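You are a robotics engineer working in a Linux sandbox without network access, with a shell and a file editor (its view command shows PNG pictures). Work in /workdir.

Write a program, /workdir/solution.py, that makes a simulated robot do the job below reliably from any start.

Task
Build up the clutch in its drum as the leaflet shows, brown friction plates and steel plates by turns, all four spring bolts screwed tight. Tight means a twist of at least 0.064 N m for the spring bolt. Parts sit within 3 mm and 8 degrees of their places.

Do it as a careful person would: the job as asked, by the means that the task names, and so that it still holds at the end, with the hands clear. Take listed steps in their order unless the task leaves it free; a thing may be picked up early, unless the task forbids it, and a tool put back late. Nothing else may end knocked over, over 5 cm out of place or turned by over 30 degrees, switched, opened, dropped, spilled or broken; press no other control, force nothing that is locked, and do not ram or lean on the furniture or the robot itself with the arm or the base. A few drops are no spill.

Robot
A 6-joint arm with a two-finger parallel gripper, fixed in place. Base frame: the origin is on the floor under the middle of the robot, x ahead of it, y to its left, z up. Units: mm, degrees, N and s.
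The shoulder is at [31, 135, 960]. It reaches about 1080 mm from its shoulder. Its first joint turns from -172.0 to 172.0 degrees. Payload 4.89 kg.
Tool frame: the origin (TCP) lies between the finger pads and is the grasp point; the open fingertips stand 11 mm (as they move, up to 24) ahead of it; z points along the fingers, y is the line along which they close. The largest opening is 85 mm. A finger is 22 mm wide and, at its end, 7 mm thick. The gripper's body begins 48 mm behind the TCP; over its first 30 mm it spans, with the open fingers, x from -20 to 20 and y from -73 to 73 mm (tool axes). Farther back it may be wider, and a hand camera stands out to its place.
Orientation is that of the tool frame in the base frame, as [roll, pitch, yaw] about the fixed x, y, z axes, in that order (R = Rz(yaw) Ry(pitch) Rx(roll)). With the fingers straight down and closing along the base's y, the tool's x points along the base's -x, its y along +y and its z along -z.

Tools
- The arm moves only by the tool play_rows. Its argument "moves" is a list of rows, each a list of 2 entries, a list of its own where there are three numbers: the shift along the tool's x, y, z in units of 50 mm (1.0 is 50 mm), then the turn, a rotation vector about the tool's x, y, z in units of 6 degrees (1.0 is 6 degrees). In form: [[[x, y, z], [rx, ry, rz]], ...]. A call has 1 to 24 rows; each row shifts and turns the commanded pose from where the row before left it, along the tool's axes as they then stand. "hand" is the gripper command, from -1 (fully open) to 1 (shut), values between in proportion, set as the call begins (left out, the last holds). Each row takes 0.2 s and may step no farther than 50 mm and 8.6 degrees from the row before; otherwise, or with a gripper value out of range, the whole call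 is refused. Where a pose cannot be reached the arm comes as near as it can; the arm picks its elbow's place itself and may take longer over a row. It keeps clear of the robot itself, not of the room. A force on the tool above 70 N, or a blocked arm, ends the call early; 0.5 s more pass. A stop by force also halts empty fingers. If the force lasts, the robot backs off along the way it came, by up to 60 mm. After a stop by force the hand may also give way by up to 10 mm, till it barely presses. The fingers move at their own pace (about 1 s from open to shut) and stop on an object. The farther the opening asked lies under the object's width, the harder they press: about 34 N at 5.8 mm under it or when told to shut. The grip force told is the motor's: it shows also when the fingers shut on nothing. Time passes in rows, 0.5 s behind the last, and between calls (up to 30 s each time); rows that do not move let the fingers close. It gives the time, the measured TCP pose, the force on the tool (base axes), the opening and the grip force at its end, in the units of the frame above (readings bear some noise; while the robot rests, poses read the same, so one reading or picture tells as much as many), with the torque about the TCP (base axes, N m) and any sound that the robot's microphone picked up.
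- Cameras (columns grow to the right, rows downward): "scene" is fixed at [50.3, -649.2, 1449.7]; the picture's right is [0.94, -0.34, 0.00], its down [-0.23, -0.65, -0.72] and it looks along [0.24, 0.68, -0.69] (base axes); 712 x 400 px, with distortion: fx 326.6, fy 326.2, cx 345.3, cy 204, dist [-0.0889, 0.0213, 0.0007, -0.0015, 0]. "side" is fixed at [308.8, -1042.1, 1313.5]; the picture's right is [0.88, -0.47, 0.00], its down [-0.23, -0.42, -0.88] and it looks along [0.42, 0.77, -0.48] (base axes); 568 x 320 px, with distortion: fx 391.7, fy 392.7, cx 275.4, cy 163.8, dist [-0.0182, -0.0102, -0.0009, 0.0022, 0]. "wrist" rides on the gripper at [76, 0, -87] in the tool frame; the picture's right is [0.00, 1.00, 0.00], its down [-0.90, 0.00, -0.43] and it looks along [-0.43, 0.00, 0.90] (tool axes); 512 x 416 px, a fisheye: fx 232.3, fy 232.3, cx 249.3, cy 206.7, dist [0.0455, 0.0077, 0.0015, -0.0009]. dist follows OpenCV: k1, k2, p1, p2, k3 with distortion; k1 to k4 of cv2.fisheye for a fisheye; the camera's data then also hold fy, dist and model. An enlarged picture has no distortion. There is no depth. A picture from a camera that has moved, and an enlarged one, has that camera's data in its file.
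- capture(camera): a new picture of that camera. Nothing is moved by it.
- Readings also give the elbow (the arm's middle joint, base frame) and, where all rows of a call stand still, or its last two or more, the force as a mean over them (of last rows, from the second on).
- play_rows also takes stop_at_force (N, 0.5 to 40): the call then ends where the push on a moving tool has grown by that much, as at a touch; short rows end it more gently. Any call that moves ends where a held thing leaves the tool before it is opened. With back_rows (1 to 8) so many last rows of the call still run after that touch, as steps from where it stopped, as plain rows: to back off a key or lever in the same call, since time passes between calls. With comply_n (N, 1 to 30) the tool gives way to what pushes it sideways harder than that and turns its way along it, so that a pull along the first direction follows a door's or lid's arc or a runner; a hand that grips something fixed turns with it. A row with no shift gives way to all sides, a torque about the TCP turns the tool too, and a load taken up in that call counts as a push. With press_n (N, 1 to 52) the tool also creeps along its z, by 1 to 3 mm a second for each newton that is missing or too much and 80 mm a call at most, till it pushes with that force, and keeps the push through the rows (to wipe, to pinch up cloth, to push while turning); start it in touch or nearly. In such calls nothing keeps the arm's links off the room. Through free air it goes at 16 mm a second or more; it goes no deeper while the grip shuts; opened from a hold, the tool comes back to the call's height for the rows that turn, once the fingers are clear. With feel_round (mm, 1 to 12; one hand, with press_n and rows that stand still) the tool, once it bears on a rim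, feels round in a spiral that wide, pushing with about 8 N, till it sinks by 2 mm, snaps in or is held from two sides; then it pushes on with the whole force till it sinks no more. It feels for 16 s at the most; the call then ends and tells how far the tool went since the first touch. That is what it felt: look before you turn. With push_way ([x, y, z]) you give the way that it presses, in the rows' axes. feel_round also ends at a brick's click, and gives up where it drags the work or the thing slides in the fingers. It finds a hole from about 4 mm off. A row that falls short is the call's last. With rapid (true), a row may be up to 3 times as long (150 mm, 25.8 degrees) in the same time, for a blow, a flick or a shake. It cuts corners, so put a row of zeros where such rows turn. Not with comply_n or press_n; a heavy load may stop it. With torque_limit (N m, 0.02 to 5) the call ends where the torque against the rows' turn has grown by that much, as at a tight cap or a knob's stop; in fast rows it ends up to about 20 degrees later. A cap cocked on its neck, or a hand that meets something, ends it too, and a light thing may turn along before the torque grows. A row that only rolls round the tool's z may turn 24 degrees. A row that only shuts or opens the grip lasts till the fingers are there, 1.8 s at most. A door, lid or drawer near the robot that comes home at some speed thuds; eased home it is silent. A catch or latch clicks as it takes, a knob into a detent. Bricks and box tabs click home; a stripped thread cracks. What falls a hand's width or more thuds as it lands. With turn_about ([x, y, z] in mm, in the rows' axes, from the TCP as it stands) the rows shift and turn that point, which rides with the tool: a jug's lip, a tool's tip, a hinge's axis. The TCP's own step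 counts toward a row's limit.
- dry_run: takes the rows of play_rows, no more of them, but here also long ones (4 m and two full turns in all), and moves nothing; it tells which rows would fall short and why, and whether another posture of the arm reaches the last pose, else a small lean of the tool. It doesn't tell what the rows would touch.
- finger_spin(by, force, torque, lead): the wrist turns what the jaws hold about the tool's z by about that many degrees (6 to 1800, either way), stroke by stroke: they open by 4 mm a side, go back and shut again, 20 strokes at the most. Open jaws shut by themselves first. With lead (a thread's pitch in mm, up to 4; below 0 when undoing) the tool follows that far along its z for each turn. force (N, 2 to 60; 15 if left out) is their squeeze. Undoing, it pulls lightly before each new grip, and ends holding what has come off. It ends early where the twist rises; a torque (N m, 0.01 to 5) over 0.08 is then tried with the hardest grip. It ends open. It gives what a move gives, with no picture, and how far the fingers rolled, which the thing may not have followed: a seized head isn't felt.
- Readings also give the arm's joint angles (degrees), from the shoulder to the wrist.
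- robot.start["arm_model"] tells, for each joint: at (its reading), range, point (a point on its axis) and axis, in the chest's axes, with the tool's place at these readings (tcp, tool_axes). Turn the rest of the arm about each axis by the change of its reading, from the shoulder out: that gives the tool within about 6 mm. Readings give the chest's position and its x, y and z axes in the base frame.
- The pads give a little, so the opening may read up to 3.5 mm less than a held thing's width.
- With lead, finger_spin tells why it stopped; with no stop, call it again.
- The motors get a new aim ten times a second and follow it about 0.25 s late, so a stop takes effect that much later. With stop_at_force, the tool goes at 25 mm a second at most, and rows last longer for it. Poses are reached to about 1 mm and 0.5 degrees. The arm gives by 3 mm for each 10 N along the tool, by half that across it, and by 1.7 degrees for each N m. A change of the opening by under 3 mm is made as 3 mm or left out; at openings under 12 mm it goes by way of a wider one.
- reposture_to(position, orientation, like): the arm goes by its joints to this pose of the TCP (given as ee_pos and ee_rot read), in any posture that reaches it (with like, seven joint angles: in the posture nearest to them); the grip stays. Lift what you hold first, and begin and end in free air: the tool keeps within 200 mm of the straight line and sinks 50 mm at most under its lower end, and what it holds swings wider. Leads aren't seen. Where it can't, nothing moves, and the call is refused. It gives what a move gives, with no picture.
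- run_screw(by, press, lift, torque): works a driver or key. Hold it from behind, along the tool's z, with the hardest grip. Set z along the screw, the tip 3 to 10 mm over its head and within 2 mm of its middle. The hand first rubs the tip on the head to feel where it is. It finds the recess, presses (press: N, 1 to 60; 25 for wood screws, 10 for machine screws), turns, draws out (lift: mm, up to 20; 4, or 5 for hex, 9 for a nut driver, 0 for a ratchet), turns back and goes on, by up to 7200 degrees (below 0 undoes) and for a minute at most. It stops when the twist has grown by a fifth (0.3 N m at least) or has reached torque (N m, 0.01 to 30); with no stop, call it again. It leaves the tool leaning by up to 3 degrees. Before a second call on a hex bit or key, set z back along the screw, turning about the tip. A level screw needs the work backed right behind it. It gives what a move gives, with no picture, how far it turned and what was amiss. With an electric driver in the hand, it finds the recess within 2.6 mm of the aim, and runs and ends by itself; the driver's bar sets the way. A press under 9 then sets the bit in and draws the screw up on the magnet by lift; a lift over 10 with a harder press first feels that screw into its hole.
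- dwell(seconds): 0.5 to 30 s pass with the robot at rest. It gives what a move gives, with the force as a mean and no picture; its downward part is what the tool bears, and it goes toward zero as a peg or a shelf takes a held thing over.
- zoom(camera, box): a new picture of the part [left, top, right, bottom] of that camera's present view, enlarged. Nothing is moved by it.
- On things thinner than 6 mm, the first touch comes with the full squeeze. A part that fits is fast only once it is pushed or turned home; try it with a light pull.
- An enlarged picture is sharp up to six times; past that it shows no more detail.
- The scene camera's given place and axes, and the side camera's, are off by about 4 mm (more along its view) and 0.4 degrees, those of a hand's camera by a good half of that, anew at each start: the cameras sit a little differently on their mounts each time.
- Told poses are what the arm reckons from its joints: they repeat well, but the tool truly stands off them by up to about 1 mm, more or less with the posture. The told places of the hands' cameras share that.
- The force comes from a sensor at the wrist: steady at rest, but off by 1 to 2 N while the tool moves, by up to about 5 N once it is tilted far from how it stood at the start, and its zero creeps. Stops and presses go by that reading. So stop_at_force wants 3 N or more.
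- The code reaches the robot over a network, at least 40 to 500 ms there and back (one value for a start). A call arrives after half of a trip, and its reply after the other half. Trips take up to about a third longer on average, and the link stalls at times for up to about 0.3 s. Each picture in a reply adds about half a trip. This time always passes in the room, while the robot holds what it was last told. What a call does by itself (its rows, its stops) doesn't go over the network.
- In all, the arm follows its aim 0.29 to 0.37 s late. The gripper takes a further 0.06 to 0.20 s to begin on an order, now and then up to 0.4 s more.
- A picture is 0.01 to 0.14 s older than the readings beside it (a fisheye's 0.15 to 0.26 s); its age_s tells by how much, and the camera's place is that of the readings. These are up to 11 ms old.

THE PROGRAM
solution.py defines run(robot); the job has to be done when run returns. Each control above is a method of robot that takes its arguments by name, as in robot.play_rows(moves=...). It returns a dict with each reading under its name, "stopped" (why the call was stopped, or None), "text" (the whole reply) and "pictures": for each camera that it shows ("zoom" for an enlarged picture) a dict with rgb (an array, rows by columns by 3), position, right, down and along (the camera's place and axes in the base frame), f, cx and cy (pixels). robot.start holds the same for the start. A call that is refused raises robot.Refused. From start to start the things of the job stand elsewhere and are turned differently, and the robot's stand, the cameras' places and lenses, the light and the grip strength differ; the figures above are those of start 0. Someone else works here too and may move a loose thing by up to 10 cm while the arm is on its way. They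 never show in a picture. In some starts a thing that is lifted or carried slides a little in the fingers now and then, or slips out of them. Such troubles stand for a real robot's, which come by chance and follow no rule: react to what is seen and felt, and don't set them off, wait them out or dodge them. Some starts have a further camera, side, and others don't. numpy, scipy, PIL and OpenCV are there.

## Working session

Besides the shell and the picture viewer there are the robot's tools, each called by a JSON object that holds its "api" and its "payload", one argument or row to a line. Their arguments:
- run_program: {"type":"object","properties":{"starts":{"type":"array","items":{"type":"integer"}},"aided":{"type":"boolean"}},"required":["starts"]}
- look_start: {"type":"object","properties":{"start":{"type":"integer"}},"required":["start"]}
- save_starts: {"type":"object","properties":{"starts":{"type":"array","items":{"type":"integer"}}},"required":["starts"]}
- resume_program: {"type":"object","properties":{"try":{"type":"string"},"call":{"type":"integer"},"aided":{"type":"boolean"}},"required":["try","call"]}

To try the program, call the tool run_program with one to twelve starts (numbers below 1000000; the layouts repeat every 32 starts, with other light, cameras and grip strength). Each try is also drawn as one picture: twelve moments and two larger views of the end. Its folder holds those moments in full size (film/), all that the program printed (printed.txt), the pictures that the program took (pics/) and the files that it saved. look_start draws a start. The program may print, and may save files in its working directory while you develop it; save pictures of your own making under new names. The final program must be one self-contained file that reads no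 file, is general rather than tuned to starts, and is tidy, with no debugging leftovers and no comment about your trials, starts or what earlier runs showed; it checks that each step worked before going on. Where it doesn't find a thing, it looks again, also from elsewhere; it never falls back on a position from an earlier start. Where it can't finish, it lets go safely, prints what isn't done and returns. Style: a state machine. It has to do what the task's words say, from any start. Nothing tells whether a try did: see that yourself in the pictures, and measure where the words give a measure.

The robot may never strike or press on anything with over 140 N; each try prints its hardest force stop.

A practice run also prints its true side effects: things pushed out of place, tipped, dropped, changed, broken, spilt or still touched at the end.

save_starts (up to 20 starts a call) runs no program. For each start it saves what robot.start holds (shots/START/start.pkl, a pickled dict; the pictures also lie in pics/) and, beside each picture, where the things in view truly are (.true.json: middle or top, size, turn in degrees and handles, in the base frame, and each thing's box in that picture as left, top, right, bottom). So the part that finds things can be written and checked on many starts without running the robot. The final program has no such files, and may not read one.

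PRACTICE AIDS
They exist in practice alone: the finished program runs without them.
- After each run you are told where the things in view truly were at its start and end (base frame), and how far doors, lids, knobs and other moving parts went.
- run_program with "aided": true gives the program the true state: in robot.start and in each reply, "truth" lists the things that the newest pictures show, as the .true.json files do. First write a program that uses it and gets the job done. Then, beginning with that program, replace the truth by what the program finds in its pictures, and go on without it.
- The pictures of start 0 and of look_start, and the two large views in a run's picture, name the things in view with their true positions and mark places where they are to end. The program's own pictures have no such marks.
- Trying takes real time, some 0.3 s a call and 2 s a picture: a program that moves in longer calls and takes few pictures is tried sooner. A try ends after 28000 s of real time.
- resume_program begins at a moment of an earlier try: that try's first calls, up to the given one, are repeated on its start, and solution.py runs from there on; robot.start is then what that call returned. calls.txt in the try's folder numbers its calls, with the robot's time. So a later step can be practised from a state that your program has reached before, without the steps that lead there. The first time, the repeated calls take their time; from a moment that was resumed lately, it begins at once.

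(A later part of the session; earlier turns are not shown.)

{"api": "run_program", "payload": {
  "starts": [224,225,226,227,228,229,231,232,233,236,237,239]
}}

```text
start 224: the program ran to its end; ended at 1828 s after 538 calls; force stops 0; side effects: none; picture: runs/031_start224/film.png
truly, at the start (base frame, mm): bronze thrust washer middle [610.0, -236.0, 758.0], turned -90.0 degrees; clutch hub middle [626.0, -127.0, 765.0], turned -94.0 degrees; brown friction plate middle [692.0, 204.0, 759.0], turned -98.0 degrees; steel plate middle [826.0, -452.0, 758.0], turned -85.0 degrees; brown friction plate middle [669.0, 56.0, 759.0], turned -88.0 degrees; steel plate middle [821.0, -602.0, 758.0], turned -71.0 degrees; brown friction plate middle [850.0, 180.0, 759.0], turned -78.0 degrees; steel plate middle [661.0, -597.0, 758.0], turned -57.0 degrees; brown friction plate middle [828.0, 32.0, 759.0], turned -68.0 degrees; pressure plate middle [792.0, -446.0, 769.0], turned 18.0 degrees; blue clutch spring middle [719.0, -252.0, 760.0], turned 173.0 degrees; blue clutch spring middle [759.0, -274.0, 759.0], turned 72.0 degrees; blue clutch spring middle [813.0, -329.0, 751.0], turned 178.0 degrees; blue clutch spring middle [655.0, -326.0, 760.0], turned -90.0 degrees; spring bolt middle [655.0, -236.0, 765.0], turned -90.0 degrees; spring bolt middle [655.0, -281.0, 765.0], turned -90.0 degrees
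truly, at the end (base frame, mm): bronze thrust washer middle [820.0, -215.0, 781.0], turned -66.0 degrees; clutch hub middle [820.0, -215.0, 807.0], turned -90.0 degrees; brown friction plate middle [820.0, -215.0, 804.0], turned -120.0 degrees; steel plate middle [820.0, -215.0, 801.0], turned -90.0 degrees; brown friction plate middle [820.0, -215.0, 793.0], turned -90.0 degrees; steel plate middle [820.0, -214.0, 796.0], turned -60.0 degrees; brown friction plate middle [820.0, -215.0, 799.0], turned -90.0 degrees; steel plate middle [820.0, -215.0, 790.0], turned -60.0 degrees; brown friction plate middle [820.0, -215.0, 788.0], turned -90.0 degrees; pressure plate middle [821.0, -215.0, 816.0], turned 90.0 degrees; blue clutch spring middle [801.0, -197.0, 821.0], turned 172.0 degrees; blue clutch spring middle [838.0, -233.0, 821.0], turned 143.0 degrees; blue clutch spring middle [802.0, -233.0, 821.0], turned -89.0 degrees; blue clutch spring middle [838.0, -197.0, 821.0], turned -19.0 degrees; spring bolt middle [802.0, -233.0, 833.0], turned -57.0 degrees; spring bolt middle [838.0, -196.0, 833.0], turned -47.0 degrees
The clutch is built up and its four bolts are tight.

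start 225: the program ran to its end; ended at 1675 s after 493 calls; force stops 0; side effects: none; picture: runs/031_start225/film.png
truly, at the start (base frame, mm): bronze thrust washer middle [610.0, -236.0, 758.0], turned -90.0 degrees; clutch hub middle [602.0, -144.0, 765.0], turned 179.0 degrees; brown friction plate middle [674.0, 188.0, 759.0], turned -79.0 degrees; steel plate middle [822.0, -456.0, 758.0], turned -66.0 degrees; brown friction plate middle [703.0, 41.0, 759.0], turned -69.0 degrees; steel plate middle [866.0, -599.0, 758.0], turned -52.0 degrees; brown friction plate middle [831.0, 219.0, 759.0], turned -59.0 degrees; steel plate middle [714.0, -646.0, 758.0], turned -38.0 degrees; brown friction plate middle [860.0, 72.0, 759.0], turned -49.0 degrees; pressure plate middle [687.0, -502.0, 767.0], turned 6.0 degrees; blue clutch spring middle [777.0, -134.0, 759.0], turned 126.0 degrees; blue clutch spring middle [731.0, -279.0, 755.0], turned 88.0 degrees; blue clutch spring middle [754.0, -318.0, 751.0], turned 46.0 degrees; blue clutch spring middle [655.0, -326.0, 760.0], turned -90.0 degrees; spring bolt middle [689.0, -205.0, 752.0], turned -180.0 degrees; spring bolt middle [655.0, -281.0, 765.0], turned -90.0 degrees
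truly, at the end (base frame, mm): bronze thrust washer middle [820.0, -215.0, 781.0], turned -60.0 degrees; clutch hub middle [820.0, -215.0, 807.0], turned 177.0 degrees; brown friction plate middle [820.0, -215.0, 804.0], turned -90.0 degrees; steel plate middle [820.0, -215.0, 790.0], turned -93.0 degrees; brown friction plate middle [820.0, -215.0, 799.0], turned -90.0 degrees; steel plate middle [820.0, -215.0, 801.0], turned -63.0 degrees; brown friction plate middle [820.0, -215.0, 793.0], turned -90.0 degrees; steel plate middle [820.0, -215.0, 796.0], turned -63.0 degrees; brown friction plate middle [820.0, -215.0, 788.0], turned -60.0 degrees; pressure plate middle [820.0, -215.0, 816.0], turned 89.0 degrees; blue clutch spring middle [801.0, -233.0, 821.0], turned -133.0 degrees; blue clutch spring middle [838.0, -235.0, 821.0], turned 160.0 degrees; blue clutch spring middle [803.0, -197.0, 821.0], turned 71.0 degrees; blue clutch spring middle [839.0, -198.0, 821.0], turned -18.0 degrees; spring bolt middle [839.0, -198.0, 833.0], turned -174.0 degrees; spring bolt middle [801.0, -233.0, 833.0], turned -62.0 degrees
The clutch is built up and its four bolts are tight.

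start 226: the program ran to its end; ended at 1644 s after 507 calls; force stops 0; side effects: none; picture: runs/031_start226/film.png
truly, at the start (base frame, mm): bronze thrust washer middle [599.0, -120.0, 758.0], turned -85.0 degrees; clutch hub middle [653.0, 6.0, 765.0], turned -80.0 degrees; brown friction plate middle [684.0, 341.0, 759.0], turned -88.0 degrees; steel plate middle [835.0, -300.0, 758.0], turned -78.0 degrees; brown friction plate middle [689.0, 191.0, 759.0], turned -78.0 degrees; steel plate middle [848.0, -449.0, 758.0], turned -64.0 degrees; brown friction plate middle [844.0, 346.0, 759.0], turned -68.0 degrees; steel plate middle [688.0, -463.0, 758.0], turned -50.0 degrees; brown friction plate middle [849.0, 196.0, 759.0], turned -58.0 degrees; pressure plate middle [768.0, -328.0, 767.0], turned 148.0 degrees; blue clutch spring middle [688.0, -113.0, 760.0], turned -85.0 degrees; blue clutch spring middle [741.0, -133.0, 759.0], turned 139.0 degrees; blue clutch spring middle [822.0, -173.0, 749.0], turned 10.0 degrees; blue clutch spring middle [651.0, -206.0, 760.0], turned -85.0 degrees; spring bolt middle [644.0, -116.0, 765.0], turned -85.0 degrees; spring bolt middle [647.0, -161.0, 765.0], turned -85.0 degrees
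truly, at the end (base frame, mm): bronze thrust washer middle [820.0, -65.0, 781.0], turned -51.0 degrees; clutch hub middle [820.0, -65.0, 807.0], turned -93.0 degrees; brown friction plate middle [820.0, -65.0, 804.0], turned -120.0 degrees; steel plate middle [820.0, -65.0, 801.0], turned -93.0 degrees; brown friction plate middle [820.0, -65.0, 799.0], turned -90.0 degrees; steel plate middle [820.0, -65.0, 790.0], turned -63.0 degrees; brown friction plate middle [820.0, -65.0, 793.0], turned -90.0 degrees; steel plate middle [820.0, -65.0, 796.0], turned -63.0 degrees; brown friction plate middle [820.0, -65.0, 788.0], turned -90.0 degrees; pressure plate middle [820.0, -65.0, 816.0], turned 179.0 degrees; blue clutch spring middle [839.0, -47.0, 821.0], turned -38.0 degrees; blue clutch spring middle [801.0, -83.0, 821.0], turned 153.0 degrees; blue clutch spring middle [837.0, -84.0, 821.0], turned -150.0 degrees; blue clutch spring middle [802.0, -46.0, 821.0], turned -98.0 degrees; spring bolt middle [803.0, -46.0, 833.0], turned -104.0 degrees; spring bolt middle [801.0, -82.0, 833.0], turned -52.0 degrees
The clutch is built up and its four bolts are tight.

start 227: the program ran to its end; ended at 1699 s after 530 calls; force stops 0; side effects: none; picture: runs/031_start227/film.png
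truly, at the start (base frame, mm): bronze thrust washer middle [656.0, -89.0, 758.0], turned -89.0 degrees; clutch hub middle [700.0, 13.0, 765.0], turned -90.0 degrees; brown friction plate middle [743.0, 357.0, 759.0], turned -93.0 degrees; steel plate middle [861.0, -306.0, 758.0], turned -76.0 degrees; brown friction plate middle [735.0, 207.0, 759.0], turned -83.0 degrees; steel plate middle [879.0, -455.0, 758.0], turned -62.0 degrees; brown friction plate middle [903.0, 349.0, 759.0], turned -73.0 degrees; steel plate middle [720.0, -474.0, 758.0], turned -48.0 degrees; brown friction plate middle [895.0, 199.0, 759.0], turned -63.0 degrees; pressure plate middle [790.0, -333.0, 767.0], turned -154.0 degrees; blue clutch spring middle [769.0, -4.0, 749.0], turned 87.0 degrees; blue clutch spring middle [747.0, -132.0, 760.0], turned -89.0 degrees; blue clutch spring middle [866.0, -182.0, 751.0], turned 119.0 degrees; blue clutch spring middle [661.0, -156.0, 760.0], turned -54.0 degrees; spring bolt middle [728.0, -73.0, 761.0], turned -169.0 degrees; spring bolt middle [702.0, -133.0, 765.0], turned -89.0 degrees
truly, at the end (base frame, mm): bronze thrust washer middle [870.0, -65.0, 781.0], turned -47.0 degrees; clutch hub middle [870.0, -65.0, 807.0], turned -92.0 degrees; brown friction plate middle [870.0, -65.0, 804.0], turned -120.0 degrees; steel plate middle [870.0, -65.0, 801.0], turned -91.0 degrees; brown friction plate middle [870.0, -65.0, 788.0], turned -90.0 degrees; steel plate middle [870.0, -65.0, 796.0], turned -61.0 degrees; brown friction plate middle [870.0, -65.0, 799.0], turned -90.0 degrees; steel plate middle [870.0, -65.0, 790.0], turned -61.0 degrees; brown friction plate middle [870.0, -65.0, 793.0], turned -90.0 degrees; pressure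 plate middle [870.0, -65.0, 816.0], turned -90.0 degrees; blue clutch spring middle [888.0, -84.0, 821.0], turned 24.0 degrees; blue clutch spring middle [888.0, -48.0, 821.0], turned -37.0 degrees; blue clutch spring middle [852.0, -47.0, 821.0], turned 137.0 degrees; blue clutch spring middle [852.0, -84.0, 821.0], turned 63.0 degrees; spring bolt middle [888.0, -84.0, 833.0], turned 143.0 degrees; spring bolt middle [852.0, -46.0, 833.0], turned -100.0 degrees
The clutch is built up and its four bolts are tight.

start 228: the program ran to its end; ended at 1817 s after 487 calls; force stops 0; side effects: none; picture: runs/031_start228/film.png
truly, at the start (base frame, mm): bronze thrust washer middle [547.0, -245.0, 758.0], turned -135.0 degrees; clutch hub middle [656.0, -204.0, 765.0], turned -134.0 degrees; brown friction plate middle [895.0, -1.0, 759.0], turned -138.0 degrees; steel plate middle [541.0, -583.0, 758.0], turned -133.0 degrees; brown friction plate middle [784.0, -101.0, 759.0], turned -128.0 degrees; steel plate middle [425.0, -678.0, 758.0], turned -119.0 degrees; brown friction plate middle [1002.0, -120.0, 759.0], turned -118.0 degrees; steel plate middle [323.0, -555.0, 758.0], turned -105.0 degrees; brown friction plate middle [891.0, -220.0, 759.0], turned -108.0 degrees; pressure plate middle [405.0, -474.0, 767.0], turned 1.0 degrees; blue clutch spring middle [611.0, -308.0, 760.0], turned -135.0 degrees; blue clutch spring middle [618.0, -383.0, 759.0], turned -177.0 degrees; blue clutch spring middle [666.0, -449.0, 759.0], turned -29.0 degrees; blue clutch spring middle [516.0, -340.0, 760.0], turned -135.0 degrees; spring bolt middle [579.0, -276.0, 765.0], turned -135.0 degrees; spring bolt middle [547.0, -308.0, 765.0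], turned -135.0 degrees
truly, at the end (base frame, mm): bronze thrust washer middle [710.0, -378.0, 781.0], turned -81.0 degrees; clutch hub middle [711.0, -378.0, 807.0], turned -137.0 degrees; brown friction plate middle [711.0, -378.0, 788.0], turned -135.0 degrees; steel plate middle [711.0, -378.0, 790.0], turned -136.0 degrees; brown friction plate middle [711.0, -378.0, 793.0], turned -105.0 degrees; steel plate middle [711.0, -378.0, 796.0], turned -106.0 degrees; brown friction plate middle [711.0, -378.0, 799.0], turned -135.0 degrees; steel plate middle [711.0, -378.0, 801.0], turned -106.0 degrees; brown friction plate middle [711.0, -378.0, 804.0], turned -105.0 degrees; pressure plate middle [712.0, -379.0, 816.0], turned 134.0 degrees; blue clutch spring middle [711.0, -353.0, 821.0], turned 167.0 degrees; blue clutch spring middle [710.0, -405.0, 821.0], turned 123.0 degrees; blue clutch spring middle [737.0, -379.0, 821.0], turned 86.0 degrees; blue clutch spring middle [685.0, -378.0, 821.0], turned -90.0 degrees; spring bolt middle [737.0, -379.0, 833.0], turned -128.0 degrees; spring bolt middle [710.0, -404.0, 833.0], turned -131.0 degrees
The clutch is built up and its four bolts are tight.

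start 229: the program ran to its end; ended at 376 s after 191 calls; force stops 0; side effects: none; picture: runs/031_start229/film.png
truly, at the start (base frame, mm): bronze thrust washer middle [710.0, -186.0, 758.0], turned -90.0 degrees; clutch hub middle [752.0, -82.0, 765.0], turned -93.0 degrees; brown friction plate middle [764.0, 239.0, 759.0], turned -95.0 degrees; steel plate middle [968.0, -468.0, 758.0], turned -102.0 degrees; brown friction plate middle [750.0, 90.0, 759.0], turned -85.0 degrees; steel plate middle [918.0, -610.0, 758.0], turned -88.0 degrees; brown friction plate middle [923.0, 225.0, 759.0], turned -75.0 degrees; steel plate middle [767.0, -557.0, 758.0], turned -74.0 degrees; brown friction plate middle [910.0, 75.0, 759.0], turned -65.0 degrees; pressure plate middle [779.0, -507.0, 769.0], turned -12.0 degrees; blue clutch spring middle [800.0, -186.0, 760.0], turned -90.0 degrees; blue clutch spring middle [831.0, -240.0, 760.0], turned 128.0 degrees; blue clutch spring middle [861.0, -294.0, 751.0], turned -71.0 degrees; blue clutch spring middle [755.0, -276.0, 760.0], turned -90.0 degrees; spring bolt middle [755.0, -186.0, 765.0], turned -90.0 degrees; spring bolt middle [755.0, -231.0, 765.0], turned -90.0 degrees
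truly, at the end (base frame, mm): bronze thrust washer middle [920.0, -165.0, 781.0], turned -58.0 degrees; clutch hub middle [920.0, -165.0, 807.0], turned -90.0 degrees; brown friction plate middle [920.0, -165.0, 799.0], turned -120.0 degrees; steel plate middle [920.0, -165.0, 790.0], turned -90.0 degrees; brown friction plate middle [750.0, 90.0, 759.0], turned -85.0 degrees; steel plate middle [918.0, -610.0, 758.0], turned -88.0 degrees; brown friction plate middle [920.0, -165.0, 788.0], turned -90.0 degrees; steel plate middle [920.0, -165.0, 796.0], turned -60.0 degrees; brown friction plate middle [920.0, -165.0, 793.0], turned -90.0 degrees; pressure plate middle [751.0, -83.0, 750.0], turned 22.0 degrees; blue clutch spring middle [800.0, -186.0, 760.0], turned -90.0 degrees; blue clutch spring middle [831.0, -240.0, 760.0], turned 128.0 degrees; blue clutch spring middle [861.0, -294.0, 751.0], turned -71.0 degrees; blue clutch spring middle [755.0, -276.0, 760.0], turned -90.0 degrees; spring bolt middle [755.0, -186.0, 765.0], turned -90.0 degrees; spring bolt middle [755.0, -231.0, 765.0], turned -90.0 degrees
Not finished: there is no room to grip the steel plate. Still to be fitted: steel plate, friction plate, pressure plate, spring, spring, spring, spring, bolt, bolt, bolt, bolt.

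start 231: the program ran to its end; ended at 1949 s after 504 calls; force stops 0; side effects: none; picture: runs/031_start231/film.png
truly, at the start (base frame, mm): bronze thrust washer middle [650.0, -108.0, 758.0], turned -78.0 degrees; clutch hub middle [700.0, 13.0, 765.0], turned -90.0 degrees; brown friction plate middle [767.0, 377.0, 759.0], turned -106.0 degrees; steel plate middle [901.0, -346.0, 758.0], turned -91.0 degrees; brown friction plate middle [725.0, 233.0, 759.0], turned -96.0 degrees; steel plate middle [881.0, -494.0, 758.0], turned -77.0 degrees; brown friction plate middle [921.0, 332.0, 759.0], turned -86.0 degrees; steel plate middle [722.0, -473.0, 758.0], turned -63.0 degrees; brown friction plate middle [879.0, 188.0, 759.0], turned -76.0 degrees; pressure plate middle [776.0, -384.0, 767.0], turned 10.0 degrees; blue clutch spring middle [746.0, -70.0, 760.0], turned -52.0 degrees; blue clutch spring middle [826.0, -166.0, 749.0], turned 177.0 degrees; blue clutch spring middle [757.0, -177.0, 760.0], turned -78.0 degrees; blue clutch spring middle [713.0, -187.0, 760.0], turned -78.0 degrees; spring bolt middle [694.0, -99.0, 765.0], turned -78.0 degrees; spring bolt middle [726.0, -128.0, 761.0], turned 5.0 degrees
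truly, at the end (base frame, mm): bronze thrust washer middle [870.0, -65.0, 781.0], turned -68.0 degrees; clutch hub middle [870.0, -65.0, 807.0], turned -92.0 degrees; brown friction plate middle [870.0, -65.0, 799.0], turned -120.0 degrees; steel plate middle [870.0, -65.0, 790.0], turned -91.0 degrees; brown friction plate middle [870.0, -65.0, 788.0], turned -90.0 degrees; steel plate middle [870.0, -65.0, 796.0], turned -61.0 degrees; brown friction plate middle [870.0, -65.0, 804.0], turned -90.0 degrees; steel plate middle [870.0, -65.0, 801.0], turned -61.0 degrees; brown friction plate middle [870.0, -65.0, 793.0], turned -90.0 degrees; pressure plate middle [869.0, -65.0, 816.0], turned 89.0 degrees; blue clutch spring middle [888.0, -47.0, 821.0], turned -57.0 degrees; blue clutch spring middle [852.0, -47.0, 821.0], turned -154.0 degrees; blue clutch spring middle [851.0, -84.0, 821.0], turned -49.0 degrees; blue clutch spring middle [887.0, -83.0, 821.0], turned 53.0 degrees; spring bolt middle [852.0, -46.0, 833.0], turned -43.0 degrees; spring bolt middle [851.0, -83.0, 833.0], turned -51.0 degrees
The clutch is built up and its four bolts are tight.

start 232: the program ran to its end; ended at 1544 s after 486 calls; force stops 0; side effects: none; picture: runs/031_start232/film.png
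truly, at the start (base frame, mm): bronze thrust washer middle [660.0, -236.0, 758.0], turned -90.0 degrees; clutch hub middle [690.0, -130.0, 765.0], turned -95.0 degrees; brown friction plate middle [781.0, 222.0, 759.0], turned -101.0 degrees; steel plate middle [922.0, -497.0, 758.0], turned -97.0 degrees; brown friction plate middle [752.0, 75.0, 759.0], turned -91.0 degrees; steel plate middle [885.0, -642.0, 758.0], turned -83.0 degrees; brown friction plate middle [938.0, 192.0, 759.0], turned -81.0 degrees; steel plate middle [730.0, -603.0, 758.0], turned -69.0 degrees; brown friction plate middle [909.0, 44.0, 759.0], turned -71.0 degrees; pressure plate middle [729.0, -503.0, 769.0], turned 114.0 degrees; blue clutch spring middle [788.0, -186.0, 759.0], turned 54.0 degrees; blue clutch spring middle [801.0, -280.0, 759.0], turned -174.0 degrees; blue clutch spring middle [794.0, -336.0, 749.0], turned -90.0 degrees; blue clutch spring middle [705.0, -326.0, 760.0], turned -90.0 degrees; spring bolt middle [705.0, -236.0, 765.0], turned -90.0 degrees; spring bolt middle [705.0, -281.0, 765.0], turned -90.0 degrees
truly, at the end (base frame, mm): bronze thrust washer middle [870.0, -215.0, 781.0], turned -58.0 degrees; clutch hub middle [870.0, -215.0, 807.0], turned -94.0 degrees; brown friction plate middle [870.0, -215.0, 804.0], turned -120.0 degrees; steel plate middle [870.0, -215.0, 790.0], turned -93.0 degrees; brown friction plate middle [870.0, -215.0, 793.0], turned -120.0 degrees; steel plate middle [870.0, -215.0, 796.0], turned -63.0 degrees; brown friction plate middle [870.0, -215.0, 799.0], turned -90.0 degrees; steel plate middle [870.0, -215.0, 801.0], turned -63.0 degrees; brown friction plate middle [870.0, -215.0, 788.0], turned -90.0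 degrees; pressure plate middle [870.0, -215.0, 816.0], turned 88.0 degrees; blue clutch spring middle [887.0, -234.0, 821.0], turned -175.0 degrees; blue clutch spring middle [851.0, -232.0, 821.0], turned -164.0 degrees; blue clutch spring middle [889.0, -197.0, 821.0], turned 11.0 degrees; blue clutch spring middle [853.0, -196.0, 821.0], turned -88.0 degrees; spring bolt middle [890.0, -198.0, 833.0], turned -49.0 degrees; spring bolt middle [850.0, -232.0, 833.0], turned -60.0 degrees
The clutch is built up and its four bolts are tight.

start 233: the program ran to its end; ended at 1584 s after 491 calls; force stops 0; side effects: none; picture: runs/031_start233/film.png
truly, at the start (base frame, mm): bronze thrust washer middle [560.0, 114.0, 758.0], turned -90.0 degrees; clutch hub middle [592.0, 218.0, 765.0], turned -94.0 degrees; brown friction plate middle [658.0, 553.0, 759.0], turned -89.0 degrees; steel plate middle [799.0, -128.0, 758.0], turned -90.0 degrees; brown friction plate middle [662.0, 403.0, 759.0], turned -79.0 degrees; steel plate middle [781.0, -277.0, 758.0], turned -76.0 degrees; brown friction plate middle [818.0, 557.0, 759.0], turned -69.0 degrees; steel plate middle [623.0, -258.0, 758.0], turned -62.0 degrees; brown friction plate middle [822.0, 407.0, 759.0], turned -59.0 degrees; pressure plate middle [639.0, -161.0, 769.0], turned -11.0 degrees; blue clutch spring middle [666.0, 177.0, 749.0], turned -91.0 degrees; blue clutch spring middle [650.0, 69.0, 760.0], turned -90.0 degrees; blue clutch spring middle [797.0, 28.0, 749.0], turned 9.0 degrees; blue clutch spring middle [605.0, 24.0, 760.0], turned -90.0 degrees; spring bolt middle [605.0, 114.0, 765.0], turned -90.0 degrees; spring bolt middle [605.0, 69.0, 765.0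], turned -90.0 degrees
truly, at the end (base frame, mm): bronze thrust washer middle [770.0, 135.0, 781.0], turned -135.0 degrees; clutch hub middle [770.0, 135.0, 807.0], turned -92.0 degrees; brown friction plate middle [770.0, 135.0, 799.0], turned -90.0 degrees; steel plate middle [770.0, 135.0, 796.0], turned -91.0 degrees; brown friction plate middle [770.0, 135.0, 793.0], turned -90.0 degrees; steel plate middle [770.0, 135.0, 790.0], turned -61.0 degrees; brown friction plate middle [770.0, 135.0, 804.0], turned -90.0 degrees; steel plate middle [770.0, 135.0, 801.0], turned -61.0 degrees; brown friction plate middle [770.0, 135.0, 788.0], turned -60.0 degrees; pressure plate middle [770.0, 135.0, 816.0], turned 90.0 degrees; blue clutch spring middle [788.0, 117.0, 821.0], turned -147.0 degrees; blue clutch spring middle [752.0, 154.0, 821.0], turned -111.0 degrees; blue clutch spring middle [789.0, 154.0, 821.0], turned -76.0 degrees; blue clutch spring middle [752.0, 117.0, 821.0], turned -26.0 degrees; spring bolt middle [788.0, 116.0, 833.0], turned -92.0 degrees; spring bolt middle [789.0, 153.0, 833.0], turned -92.0 degrees
The clutch is built up and its four bolts are tight.

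start 236: the program ran to its end; ended at 1975 s after 596 calls; force stops 0; side effects: none; picture: runs/031_start236/film.png
truly, at the start (base frame, mm): bronze thrust washer middle [610.0, -286.0, 758.0], turned -90.0 degrees; clutch hub middle [648.0, -170.0, 765.0], turned -83.0 degrees; brown friction plate middle [666.0, 146.0, 759.0], turned -85.0 degrees; steel plate middle [854.0, -502.0, 758.0], turned -87.0 degrees; brown friction plate middle [679.0, -4.0, 759.0], turned -75.0 degrees; steel plate middle [845.0, -652.0, 758.0], turned -73.0 degrees; brown friction plate middle [825.0, 160.0, 759.0], turned -65.0 degrees; steel plate middle [685.0, -642.0, 758.0], turned -59.0 degrees; brown friction plate middle [838.0, 10.0, 759.0], turned -55.0 degrees; pressure plate middle [746.0, -521.0, 765.0], turned 163.0 degrees; blue clutch spring middle [718.0, -290.0, 760.0], turned 101.0 degrees; blue clutch spring middle [700.0, -331.0, 760.0], turned -90.0 degrees; blue clutch spring middle [757.0, -366.0, 749.0], turned -178.0 degrees; blue clutch spring middle [655.0, -376.0, 760.0], turned -90.0 degrees; spring bolt middle [645.0, -235.0, 750.0], turned -83.0 degrees; spring bolt middle [655.0, -331.0, 765.0], turned -90.0 degrees
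truly, at the end (base frame, mm): bronze thrust washer middle [820.0, -265.0, 781.0], turned -70.0 degrees; clutch hub middle [820.0, -265.0, 807.0], turned -92.0 degrees; brown friction plate middle [820.0, -265.0, 799.0], turned -120.0 degrees; steel plate middle [820.0, -265.0, 796.0], turned -92.0 degrees; brown friction plate middle [820.0, -265.0, 804.0], turned -90.0 degrees; steel plate middle [820.0, -265.0, 801.0], turned -62.0 degrees; brown friction plate middle [820.0, -265.0, 788.0], turned -90.0 degrees; steel plate middle [820.0, -265.0, 790.0], turned -62.0 degrees; brown friction plate middle [820.0, -265.0, 793.0], turned -60.0 degrees; pressure plate middle [821.0, -265.0, 816.0], turned 180.0 degrees; blue clutch spring middle [801.0, -282.0, 821.0], turned 136.0 degrees; blue clutch spring middle [803.0, -247.0, 821.0], turned -89.0 degrees; blue clutch spring middle [838.0, -283.0, 821.0], turned -38.0 degrees; blue clutch spring middle [839.0, -247.0, 821.0], turned -17.0 degrees; spring bolt middle [801.0, -283.0, 833.0], turned -122.0 degrees; spring bolt middle [802.0, -246.0, 833.0], turned -59.0 degrees
The clutch is built up and its four bolts are tight.

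start 237: the program ran to its end; ended at 1677 s after 497 calls; force stops 0; side effects: none; picture: runs/031_start237/film.png
truly, at the start (base frame, mm): bronze thrust washer middle [710.0, -136.0, 758.0], turned -90.0 degrees; clutch hub middle [729.0, -34.0, 765.0], turned -96.0 degrees; brown friction plate middle [741.0, 277.0, 759.0], turned -87.0 degrees; steel plate middle [916.0, -349.0, 758.0], turned -73.0 degrees; brown friction plate middle [748.0, 127.0, 759.0], turned -77.0 degrees; steel plate middle [942.0, -497.0, 758.0], turned -59.0 degrees; brown friction plate middle [901.0, 284.0, 759.0], turned -67.0 degrees; steel plate middle [784.0, -524.0, 758.0], turned -45.0 degrees; brown friction plate middle [907.0, 134.0, 759.0], turned -57.0 degrees; pressure plate middle [898.0, -375.0, 769.0], turned 50.0 degrees; blue clutch spring middle [862.0, -51.0, 759.0], turned -47.0 degrees; blue clutch spring middle [797.0, -157.0, 760.0], turned -123.0 degrees; blue clutch spring middle [955.0, -221.0, 751.0], turned -117.0 degrees; blue clutch spring middle [755.0, -226.0, 760.0], turned -90.0 degrees; spring bolt middle [755.0, -136.0, 765.0], turned -90.0 degrees; spring bolt middle [755.0, -181.0, 765.0], turned -90.0 degrees
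truly, at the end (base frame, mm): bronze thrust washer middle [920.0, -115.0, 781.0], turned -58.0 degrees; clutch hub middle [920.0, -115.0, 807.0], turned -91.0 degrees; brown friction plate middle [920.0, -115.0, 788.0], turned -120.0 degrees; steel plate middle [920.0, -115.0, 801.0], turned -91.0 degrees; brown friction plate middle [920.0, -115.0, 799.0], turned -90.0 degrees; steel plate middle [920.0, -115.0, 796.0], turned -61.0 degrees; brown friction plate middle [920.0, -115.0, 793.0], turned -90.0 degrees; steel plate middle [920.0, -115.0, 790.0], turned -61.0 degrees; brown friction plate middle [920.0, -115.0, 804.0], turned -90.0 degrees; pressure plate middle [919.0, -115.0, 816.0], turned 0.0 degrees; blue clutch spring middle [938.0, -97.0, 821.0], turned -105.0 degrees; blue clutch spring middle [937.0, -134.0, 821.0], turned -73.0 degrees; blue clutch spring middle [901.0, -133.0, 821.0], turned -14.0 degrees; blue clutch spring middle [901.0, -97.0, 821.0], turned -98.0 degrees; spring bolt middle [938.0, -134.0, 833.0], turned -110.0 degrees; spring bolt middle [902.0, -97.0, 833.0], turned -110.0 degrees
The clutch is built up and its four bolts are tight.

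start 239: the program ran to its end; ended at 1733 s after 533 calls; force stops 0; side effects: none; picture: runs/031_start239/film.png
truly, at the start (base frame, mm): bronze thrust washer middle [590.0, -259.0, 758.0], turned -82.0 degrees; clutch hub middle [660.0, -137.0, 765.0], turned -96.0 degrees; brown friction plate middle [681.0, 188.0, 759.0], turned -78.0 degrees; steel plate middle [842.0, -471.0, 758.0], turned -83.0 degrees; brown friction plate middle [711.0, 41.0, 759.0], turned -68.0 degrees; steel plate middle [840.0, -621.0, 758.0], turned -70.0 degrees; brown friction plate middle [838.0, 220.0, 759.0], turned -58.0 degrees; steel plate middle [680.0, -619.0, 758.0], turned -56.0 degrees; brown friction plate middle [868.0, 73.0, 759.0], turned -48.0 degrees; pressure plate middle [734.0, -478.0, 765.0], turned 10.0 degrees; blue clutch spring middle [679.0, -247.0, 760.0], turned -82.0 degrees; blue clutch spring middle [727.0, -296.0, 753.0], turned -78.0 degrees; blue clutch spring middle [872.0, -320.0, 751.0], turned -160.0 degrees; blue clutch spring middle [646.0, -342.0, 760.0], turned -82.0 degrees; spring bolt middle [634.0, -253.0, 765.0], turned -82.0 degrees; spring bolt middle [640.0, -298.0, 765.0], turned -82.0 degrees
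truly, at the end (base frame, mm): bronze thrust washer middle [820.0, -216.0, 781.0], turned -54.0 degrees; clutch hub middle [820.0, -215.0, 807.0], turned -93.0 degrees; brown friction plate middle [820.0, -215.0, 804.0], turned -120.0 degrees; steel plate middle [820.0, -215.0, 790.0], turned -92.0 degrees; brown friction plate middle [820.0, -215.0, 799.0], turned -90.0 degrees; steel plate middle [820.0, -215.0, 801.0], turned -62.0 degrees; brown friction plate middle [820.0, -215.0, 788.0], turned -90.0 degrees; steel plate middle [820.0, -215.0, 796.0], turned -62.0 degrees; brown friction plate middle [820.0, -215.0, 793.0], turned -60.0 degrees; pressure plate middle [821.0, -215.0, 816.0], turned -1.0 degrees; blue clutch spring middle [802.0, -196.0, 821.0], turned -111.0 degrees; blue clutch spring middle [839.0, -197.0, 821.0], turned -178.0 degrees; blue clutch spring middle [837.0, -234.0, 821.0], turned -129.0 degrees; blue clutch spring middle [801.0, -233.0, 821.0], turned 16.0 degrees; spring bolt middle [801.0, -233.0, 833.0], turned -62.0 degrees; spring bolt middle [837.0, -235.0, 833.0], turned 66.0 degrees
The clutch is built up and its four bolts are tight.
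```

```bash
cd /workdir && python3 dev/odd.py 031_ -n14
```

```text
== 031_start224
#45 held washer [-1.1 0.6 1.3] [0.3 -1.0 0.0] 1.00
#174 choose <pressure [792.1 -445.6 769.5] y18 t0.3> True 0.02
#183 aside 0.96 P[666.2 -446.1 757.1][0.0 0.0 23.6]
#238 STOPPED stopped in row 4: the held thing left the tool; the commanded pose is now the measured one
#238 dropped stopped in row 4: the held thing left the tool; the commanded pose is now the measured one P[699.0 -397.9 875.6]
#255 STOPPED stopped in row 3: the held thing left the tool; the commanded pose is now the measured one
#255 dropped stopped in row 3: the held thing left the tool; the commanded pose is now the measured one P[667.7 -446.2 811.7]
#366 spring insert True 22.58 [0.5 -0.1 22.6] [0.3 0.5 0.8]
#368 felt [-1.3 0.1 -0.7] [-0.2 0.4 2.0]
#483 choose <bolt [584.0 -315.8 750.4] y-164 t113.9> True 51.71
#495 aside 2.24 P[629.5 -137.0 741.2][48.8 37.8 -95.7]
#505 locate <bolt [629.6 -144.8 745.3] y-98 t53.1> [2.8 1.1 -1.8] 0.17
END #538 t1828 cpu 268.32
== 031_start225
#260 spring insert True 21.19 [0.8 0.1 21.2] [0.3 -0.1 0.5]
#262 felt [3.2 1.8 -2.8] [-1.8 -0.8 1.0]
#285 spring insert True 21.67 [0.7 0.2 21.7] [0.7 0.4 1.4]
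#287 felt [-0.5 0.3 -1.4] [0.4 -0.1 1.8]
#309 spring insert True 22.21 [0.4 -0.6 22.2] [0.5 0.0 1.2]
#311 felt [0.3 1.3 -1.0] [0.2 -0.1 1.7]
#332 held spring [-0.6 -0.5 1.0] [0.0 6.2 0.0] 0.74
#334 held spring [-0.3 -0.1 1.0] [-0.1 3.7 -0.0] 0.72
#334 spring place [0.0 0.0 0.0] 0.00
#336 spring insert True 20.44 [-0.3 0.3 20.4] [0.2 0.3 0.7]
#338 felt [-0.4 -1.0 -4.0] [-0.6 1.8 2.3]
#382 screwed [1.3 -1.1 -0.3] 2.87 0.76
...
#492 screwed [-1.1 -0.8 -0.2] 2.12 0.82
END #493 t1674 cpu 109.01
== 031_start226
#62 settle [0.4 -0.6 -0.7] [-0.9 0.5 3.2]
#63 settled [1.0 -0.9 -0.8] [-0.1 -0.8 2.0]
#190 choose <pressure [766.5 -328.3 766.9] y59 t7.0> True 0.30
#199 aside 1.15 P[687.3 -463.4 758.2][0.0 0.0 63.5]
#258 pressure insert True 27.17 [0.6 -0.6 27.2] [0.6 -0.2 -1.1]
#260 felt [0.7 -0.3 -0.1] [0.1 0.1 0.2]
#283 spring insert True 22.27 [-0.3 -0.7 22.3] [0.6 -0.3 -0.1]
#285 felt [1.1 -0.1 -1.1] [0.2 0.2 0.2]
#352 spring place [0.0 0.0 0.0] 0.00
#397 screwed [0.9 -0.2 -0.5] 1.90 0.79
#506 screwed [-0.4 -0.2 1.1] 2.77 0.72
END #507 t1644 cpu 133.22
== 031_start227
#166 held friction [-0.9 -0.6 0.3] [0.9 -0.0 1.5] 0.11
#166 slid [-9.6 0.0 -6.1] [0.1 23.7 -0.2] 0.18
#166 dropped None P[868.5 -64.1 860.7][-31.4 -176.9 1.0]
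#194 choose <pressure [788.9 -332.0 767.2] y27 t7.4> True 0.31
#203 aside 2.24 P[719.2 -472.5 758.7][0.0 0.0 24.4]
#349 spring carry 20.62 [888.0 -82.2 818.2]
#351 spring place [0.0 0.8 0.0] 0.43
#353 spring insert True 16.30 [0.2 -0.4 16.3] [0.6 1.2 -2.5]
#355 felt [1.2 -3.6 -7.4] [0.6 1.4 -1.9]
#471 choose <bolt [727.2 -71.0 765.5] y32 t178.3> True 55.44
#477 locate <bolt [727.5 -71.1 764.9] y2 t176.3> [0.2 -0.1 -0.6] 0.47
#484 aside 7.71 P[699.8 3.7 741.8][39.5 46.6 -92.2]
...
#508 felt [0.9 -0.3 -1.7] [-1.1 -0.0 1.2]
END #530 t1699 cpu 100.00
== 031_start228
#45 held washer [-1.6 1.0 0.0] [0.4 -0.2 0.0] 1.00
#147 held steel [-0.7 1.2 -2.2] [0.2 -0.3 -0.0] 0.93
#176 choose <steel [323.2 -553.7 756.9] y15 t5.9> False 29.54
#184 steel down False 3.65 [-0.4 0.5 3.7]
#186 flush [-1.1 0.3 -4.2] [0.2 0.1 -0.0] [-0.3 1.0 5.6] [-2.2 -0.9 -0.3]
#231 held pressure [-1.2 1.0 -0.0] [0.3 0.0 0.3] 0.95
#233 pressure insert True 27.23 [0.2 -0.4 27.2] [-0.1 -0.1 -0.5]
#235 felt [-0.3 -0.7 -0.2] [-0.2 0.4 0.1]
#255 held spring [-1.1 1.1 -0.1] [-0.1 -1.2 0.0] 0.69
#257 spring insert True 21.79 [0.4 0.3 21.8] [-0.8 0.5 -0.2]
#259 felt [0.5 -0.0 13.6] [0.4 0.1 0.3]
#260 felt on [0.5 -0.1 13.0] [0.4 0.7 -0.5]
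...
#332 held spring [-1.8 0.9 -0.9] [0.1 0.5 0.0] 0.76
END #487 t1817 cpu 534.24
== 031_start229
#30 survey {'steel plate': 1}
#46 held washer [-0.1 -0.8 1.5] [-0.0 -1.0 -0.0] 1.00
#135 choose <pressure [780.1 -507.5 769.1] y78 t0.2> True 0.02
#144 aside 2.96 P[752.2 -83.1 739.8][0.0 0.0 113.2]
#189 GiveUp: there is no room to grip the steel plate
END #191 t376 cpu 35.75
== 031_start231
#170 choose <pressure [774.7 -385.3 767.6] y10 t8.6> True 0.42
#179 aside 2.83 P[700.2 11.6 739.5][0.0 0.0 51.0]
#195 held steel [0.1 -1.0 -2.4] [0.0 0.0 0.0] 0.90
#266 choose <spring [825.5 -166.3 749.5] y-63 t105.3> False 37.39
#271 locate <spring [825.6 -166.5 750.1] y-75 t106.8> [0.1 -0.1 0.5] 0.50
#281 held spring [-2.0 -1.0 -0.5] [0.0 0.2 0.1] 0.65
#281 spring place [0.0 0.0 0.0] 0.00
#283 spring insert True 14.01 [-0.1 -0.2 14.0] [1.5 0.6 1.2]
#285 felt [-0.3 1.4 -10.4] [1.2 0.7 2.0]
#292 choose <spring [757.5 -178.2 759.3] y-9 t1.0> False 56.29
#302 spring down False -0.23 [0.1 -1.6 -0.2]
#308 spring insert True 21.06 [0.1 -0.0 21.1] [-0.2 0.7 0.4]
...
#480 held bolt [-1.3 -0.4 -0.8] [-0.0 -1.5 7.5] 0.54
END #504 t1949 cpu 813.53
== 031_start232
#41 held washer [-0.5 0.5 1.5] [0.2 -0.4 -0.0] 1.00
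#170 choose <pressure [727.6 -503.0 767.8] y25 t1.1> True 0.01
#179 aside 2.63 P[689.8 -129.7 739.6][0.0 0.0 58.4]
#259 spring insert True 22.01 [-0.5 -0.4 22.0] [0.2 -0.4 1.1]
#261 felt [0.2 -0.7 -1.0] [0.2 -0.2 1.4]
#306 spring insert True 22.33 [0.2 0.5 22.3] [0.2 0.5 0.6]
#308 felt [-0.8 -0.0 -0.8] [0.1 0.5 1.6]
#328 spring carry 20.05 [888.0 -196.1 817.6]
#330 held spring [0.3 -0.0 0.3] [0.1 -0.7 -0.1] 0.33
#330 slid [1.4 0.1 -1.3] [0.1 -10.6 -0.1] 0.40
#332 spring insert True 15.52 [-0.1 0.1 15.5] [-1.2 -0.7 0.6]
#334 felt [1.1 -1.6 -7.7] [-1.7 -1.0 1.0]
...
#413 screwed [-0.8 0.6 -0.2] 2.66 0.80
END #486 t1544 cpu 67.70
== 031_start233
#174 choose <pressure [640.1 -162.3 768.0] y79 t1.4> True 0.04
#183 aside 1.20 P[799.7 -129.7 758.3][0.0 0.0 100.0]
#242 pressure insert True 27.17 [-0.1 0.0 27.2] [1.0 -0.4 0.7]
#244 felt [-0.3 1.1 -0.0] [0.2 -0.8 1.1]
#286 held spring [1.6 -0.7 1.3] [-0.0 0.0 0.0] 0.70
#288 spring insert True 21.49 [0.6 -0.3 21.5] [-0.1 -0.5 0.6]
#290 felt [0.2 1.5 -1.7] [0.4 -0.7 1.4]
#312 held spring [0.8 -0.7 0.1] [-0.1 -5.6 -0.2] 0.70
#312 spring place [0.0 0.0 0.0] 0.00
#314 spring insert True 15.47 [-0.7 -0.0 15.5] [-0.1 0.7 -0.5]
#316 felt [-2.4 -0.6 -5.6] [-0.5 1.3 0.8]
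#337 held spring [-0.5 -0.4 0.3] [-0.0 2.5 -0.0] 0.39
...
#337 spring place [0.0 0.0 0.0] 0.00
END #491 t1584 cpu 140.71
== 031_start236
#41 held washer [-0.3 -0.5 1.4] [0.4 -0.9 0.0] 0.91
#216 held friction [0.8 0.3 -1.4] [-1.1 -0.3 -1.4] 0.08
#216 slid [5.9 0.2 -3.8] [-1.1 -15.2 -1.1] 0.11
#216 dropped None P[818.6 -264.7 856.2][30.6 177.2 -0.2]
#325 spring insert True 21.57 [0.1 -0.2 21.6] [-0.6 0.1 -0.8]
#327 felt [2.2 -0.9 -1.4] [-2.3 1.3 0.5]
#334 verify spring [1.6 -1.3 -0.0] 0.53 -0.34 0.99
#334 choose <spring [756.2 -365.9 748.4] y-68 t99.7> False 43.46
#339 locate <spring [755.9 -365.7 749.3] y-59 t101.9> [-0.3 0.2 0.9] 0.59
#347 spring carry 29.85 [837.6 -283.7 817.4]
#350 held spring [-1.4 -0.6 -0.2] [-0.1 0.1 -0.1] 0.73
#350 spring place [0.0 0.0 0.0] 0.00
...
#574 felt [1.3 0.4 -1.0] [-2.0 0.5 0.3]
END #596 t1975 cpu 301.61
== 031_start237
#183 choose <pressure [896.3 -373.4 770.1] y50 t1.2> True 0.04
#192 aside 1.04 P[757.4 -373.9 757.8][0.0 0.0 51.8]
#228 held friction [0.5 0.8 -2.5] [-0.7 1.2 0.5] 0.61
#250 pressure insert True 27.37 [-0.1 -0.4 27.4] [0.5 0.4 0.9]
#252 felt [0.4 -0.3 -0.0] [0.2 0.5 0.9]
#341 spring insert True 22.10 [0.5 -0.4 22.1] [0.7 0.0 0.3]
#343 felt [2.0 2.0 -2.8] [0.3 0.2 1.0]
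#423 screwed [0.0 -0.4 -1.1] 2.26 0.70
END #497 t1677 cpu 68.88
== 031_start239
#45 held washer [-0.2 -1.0 1.2] [0.3 -0.3 0.0] 1.00
#205 held friction [0.5 -1.2 -2.6] [0.3 0.4 -0.2] 0.59
#227 pressure insert True 27.22 [-0.2 -0.4 27.2] [0.6 0.1 0.6]
#229 felt [1.3 1.0 0.1] [-0.1 0.7 0.3]
#236 verify pressure [1.8 -0.1 0.3] 0.19 0.02 0.79
#273 spring insert True 21.12 [-0.2 0.1 21.1] [0.3 0.3 -0.2]
#275 felt [0.9 0.7 -2.4] [0.3 1.6 1.9]
#320 spring place [0.0 0.0 0.0] 0.00
#322 spring insert True 14.23 [0.3 -0.1 14.2] [0.3 0.8 -1.8]
#324 felt [1.7 -0.1 -7.6] [-0.5 0.0 -1.6]
#403 choose <bolt [639.1 -298.6 766.4] y91 t179.5> True 62.95
#409 locate <bolt [639.2 -298.4 766.9] y-36 t178.3> [0.1 0.2 0.5] 0.49
...
#509 bolt place [0.3 -1.0 0.0] 0.98
END #533 t1733 cpu 133.23
```

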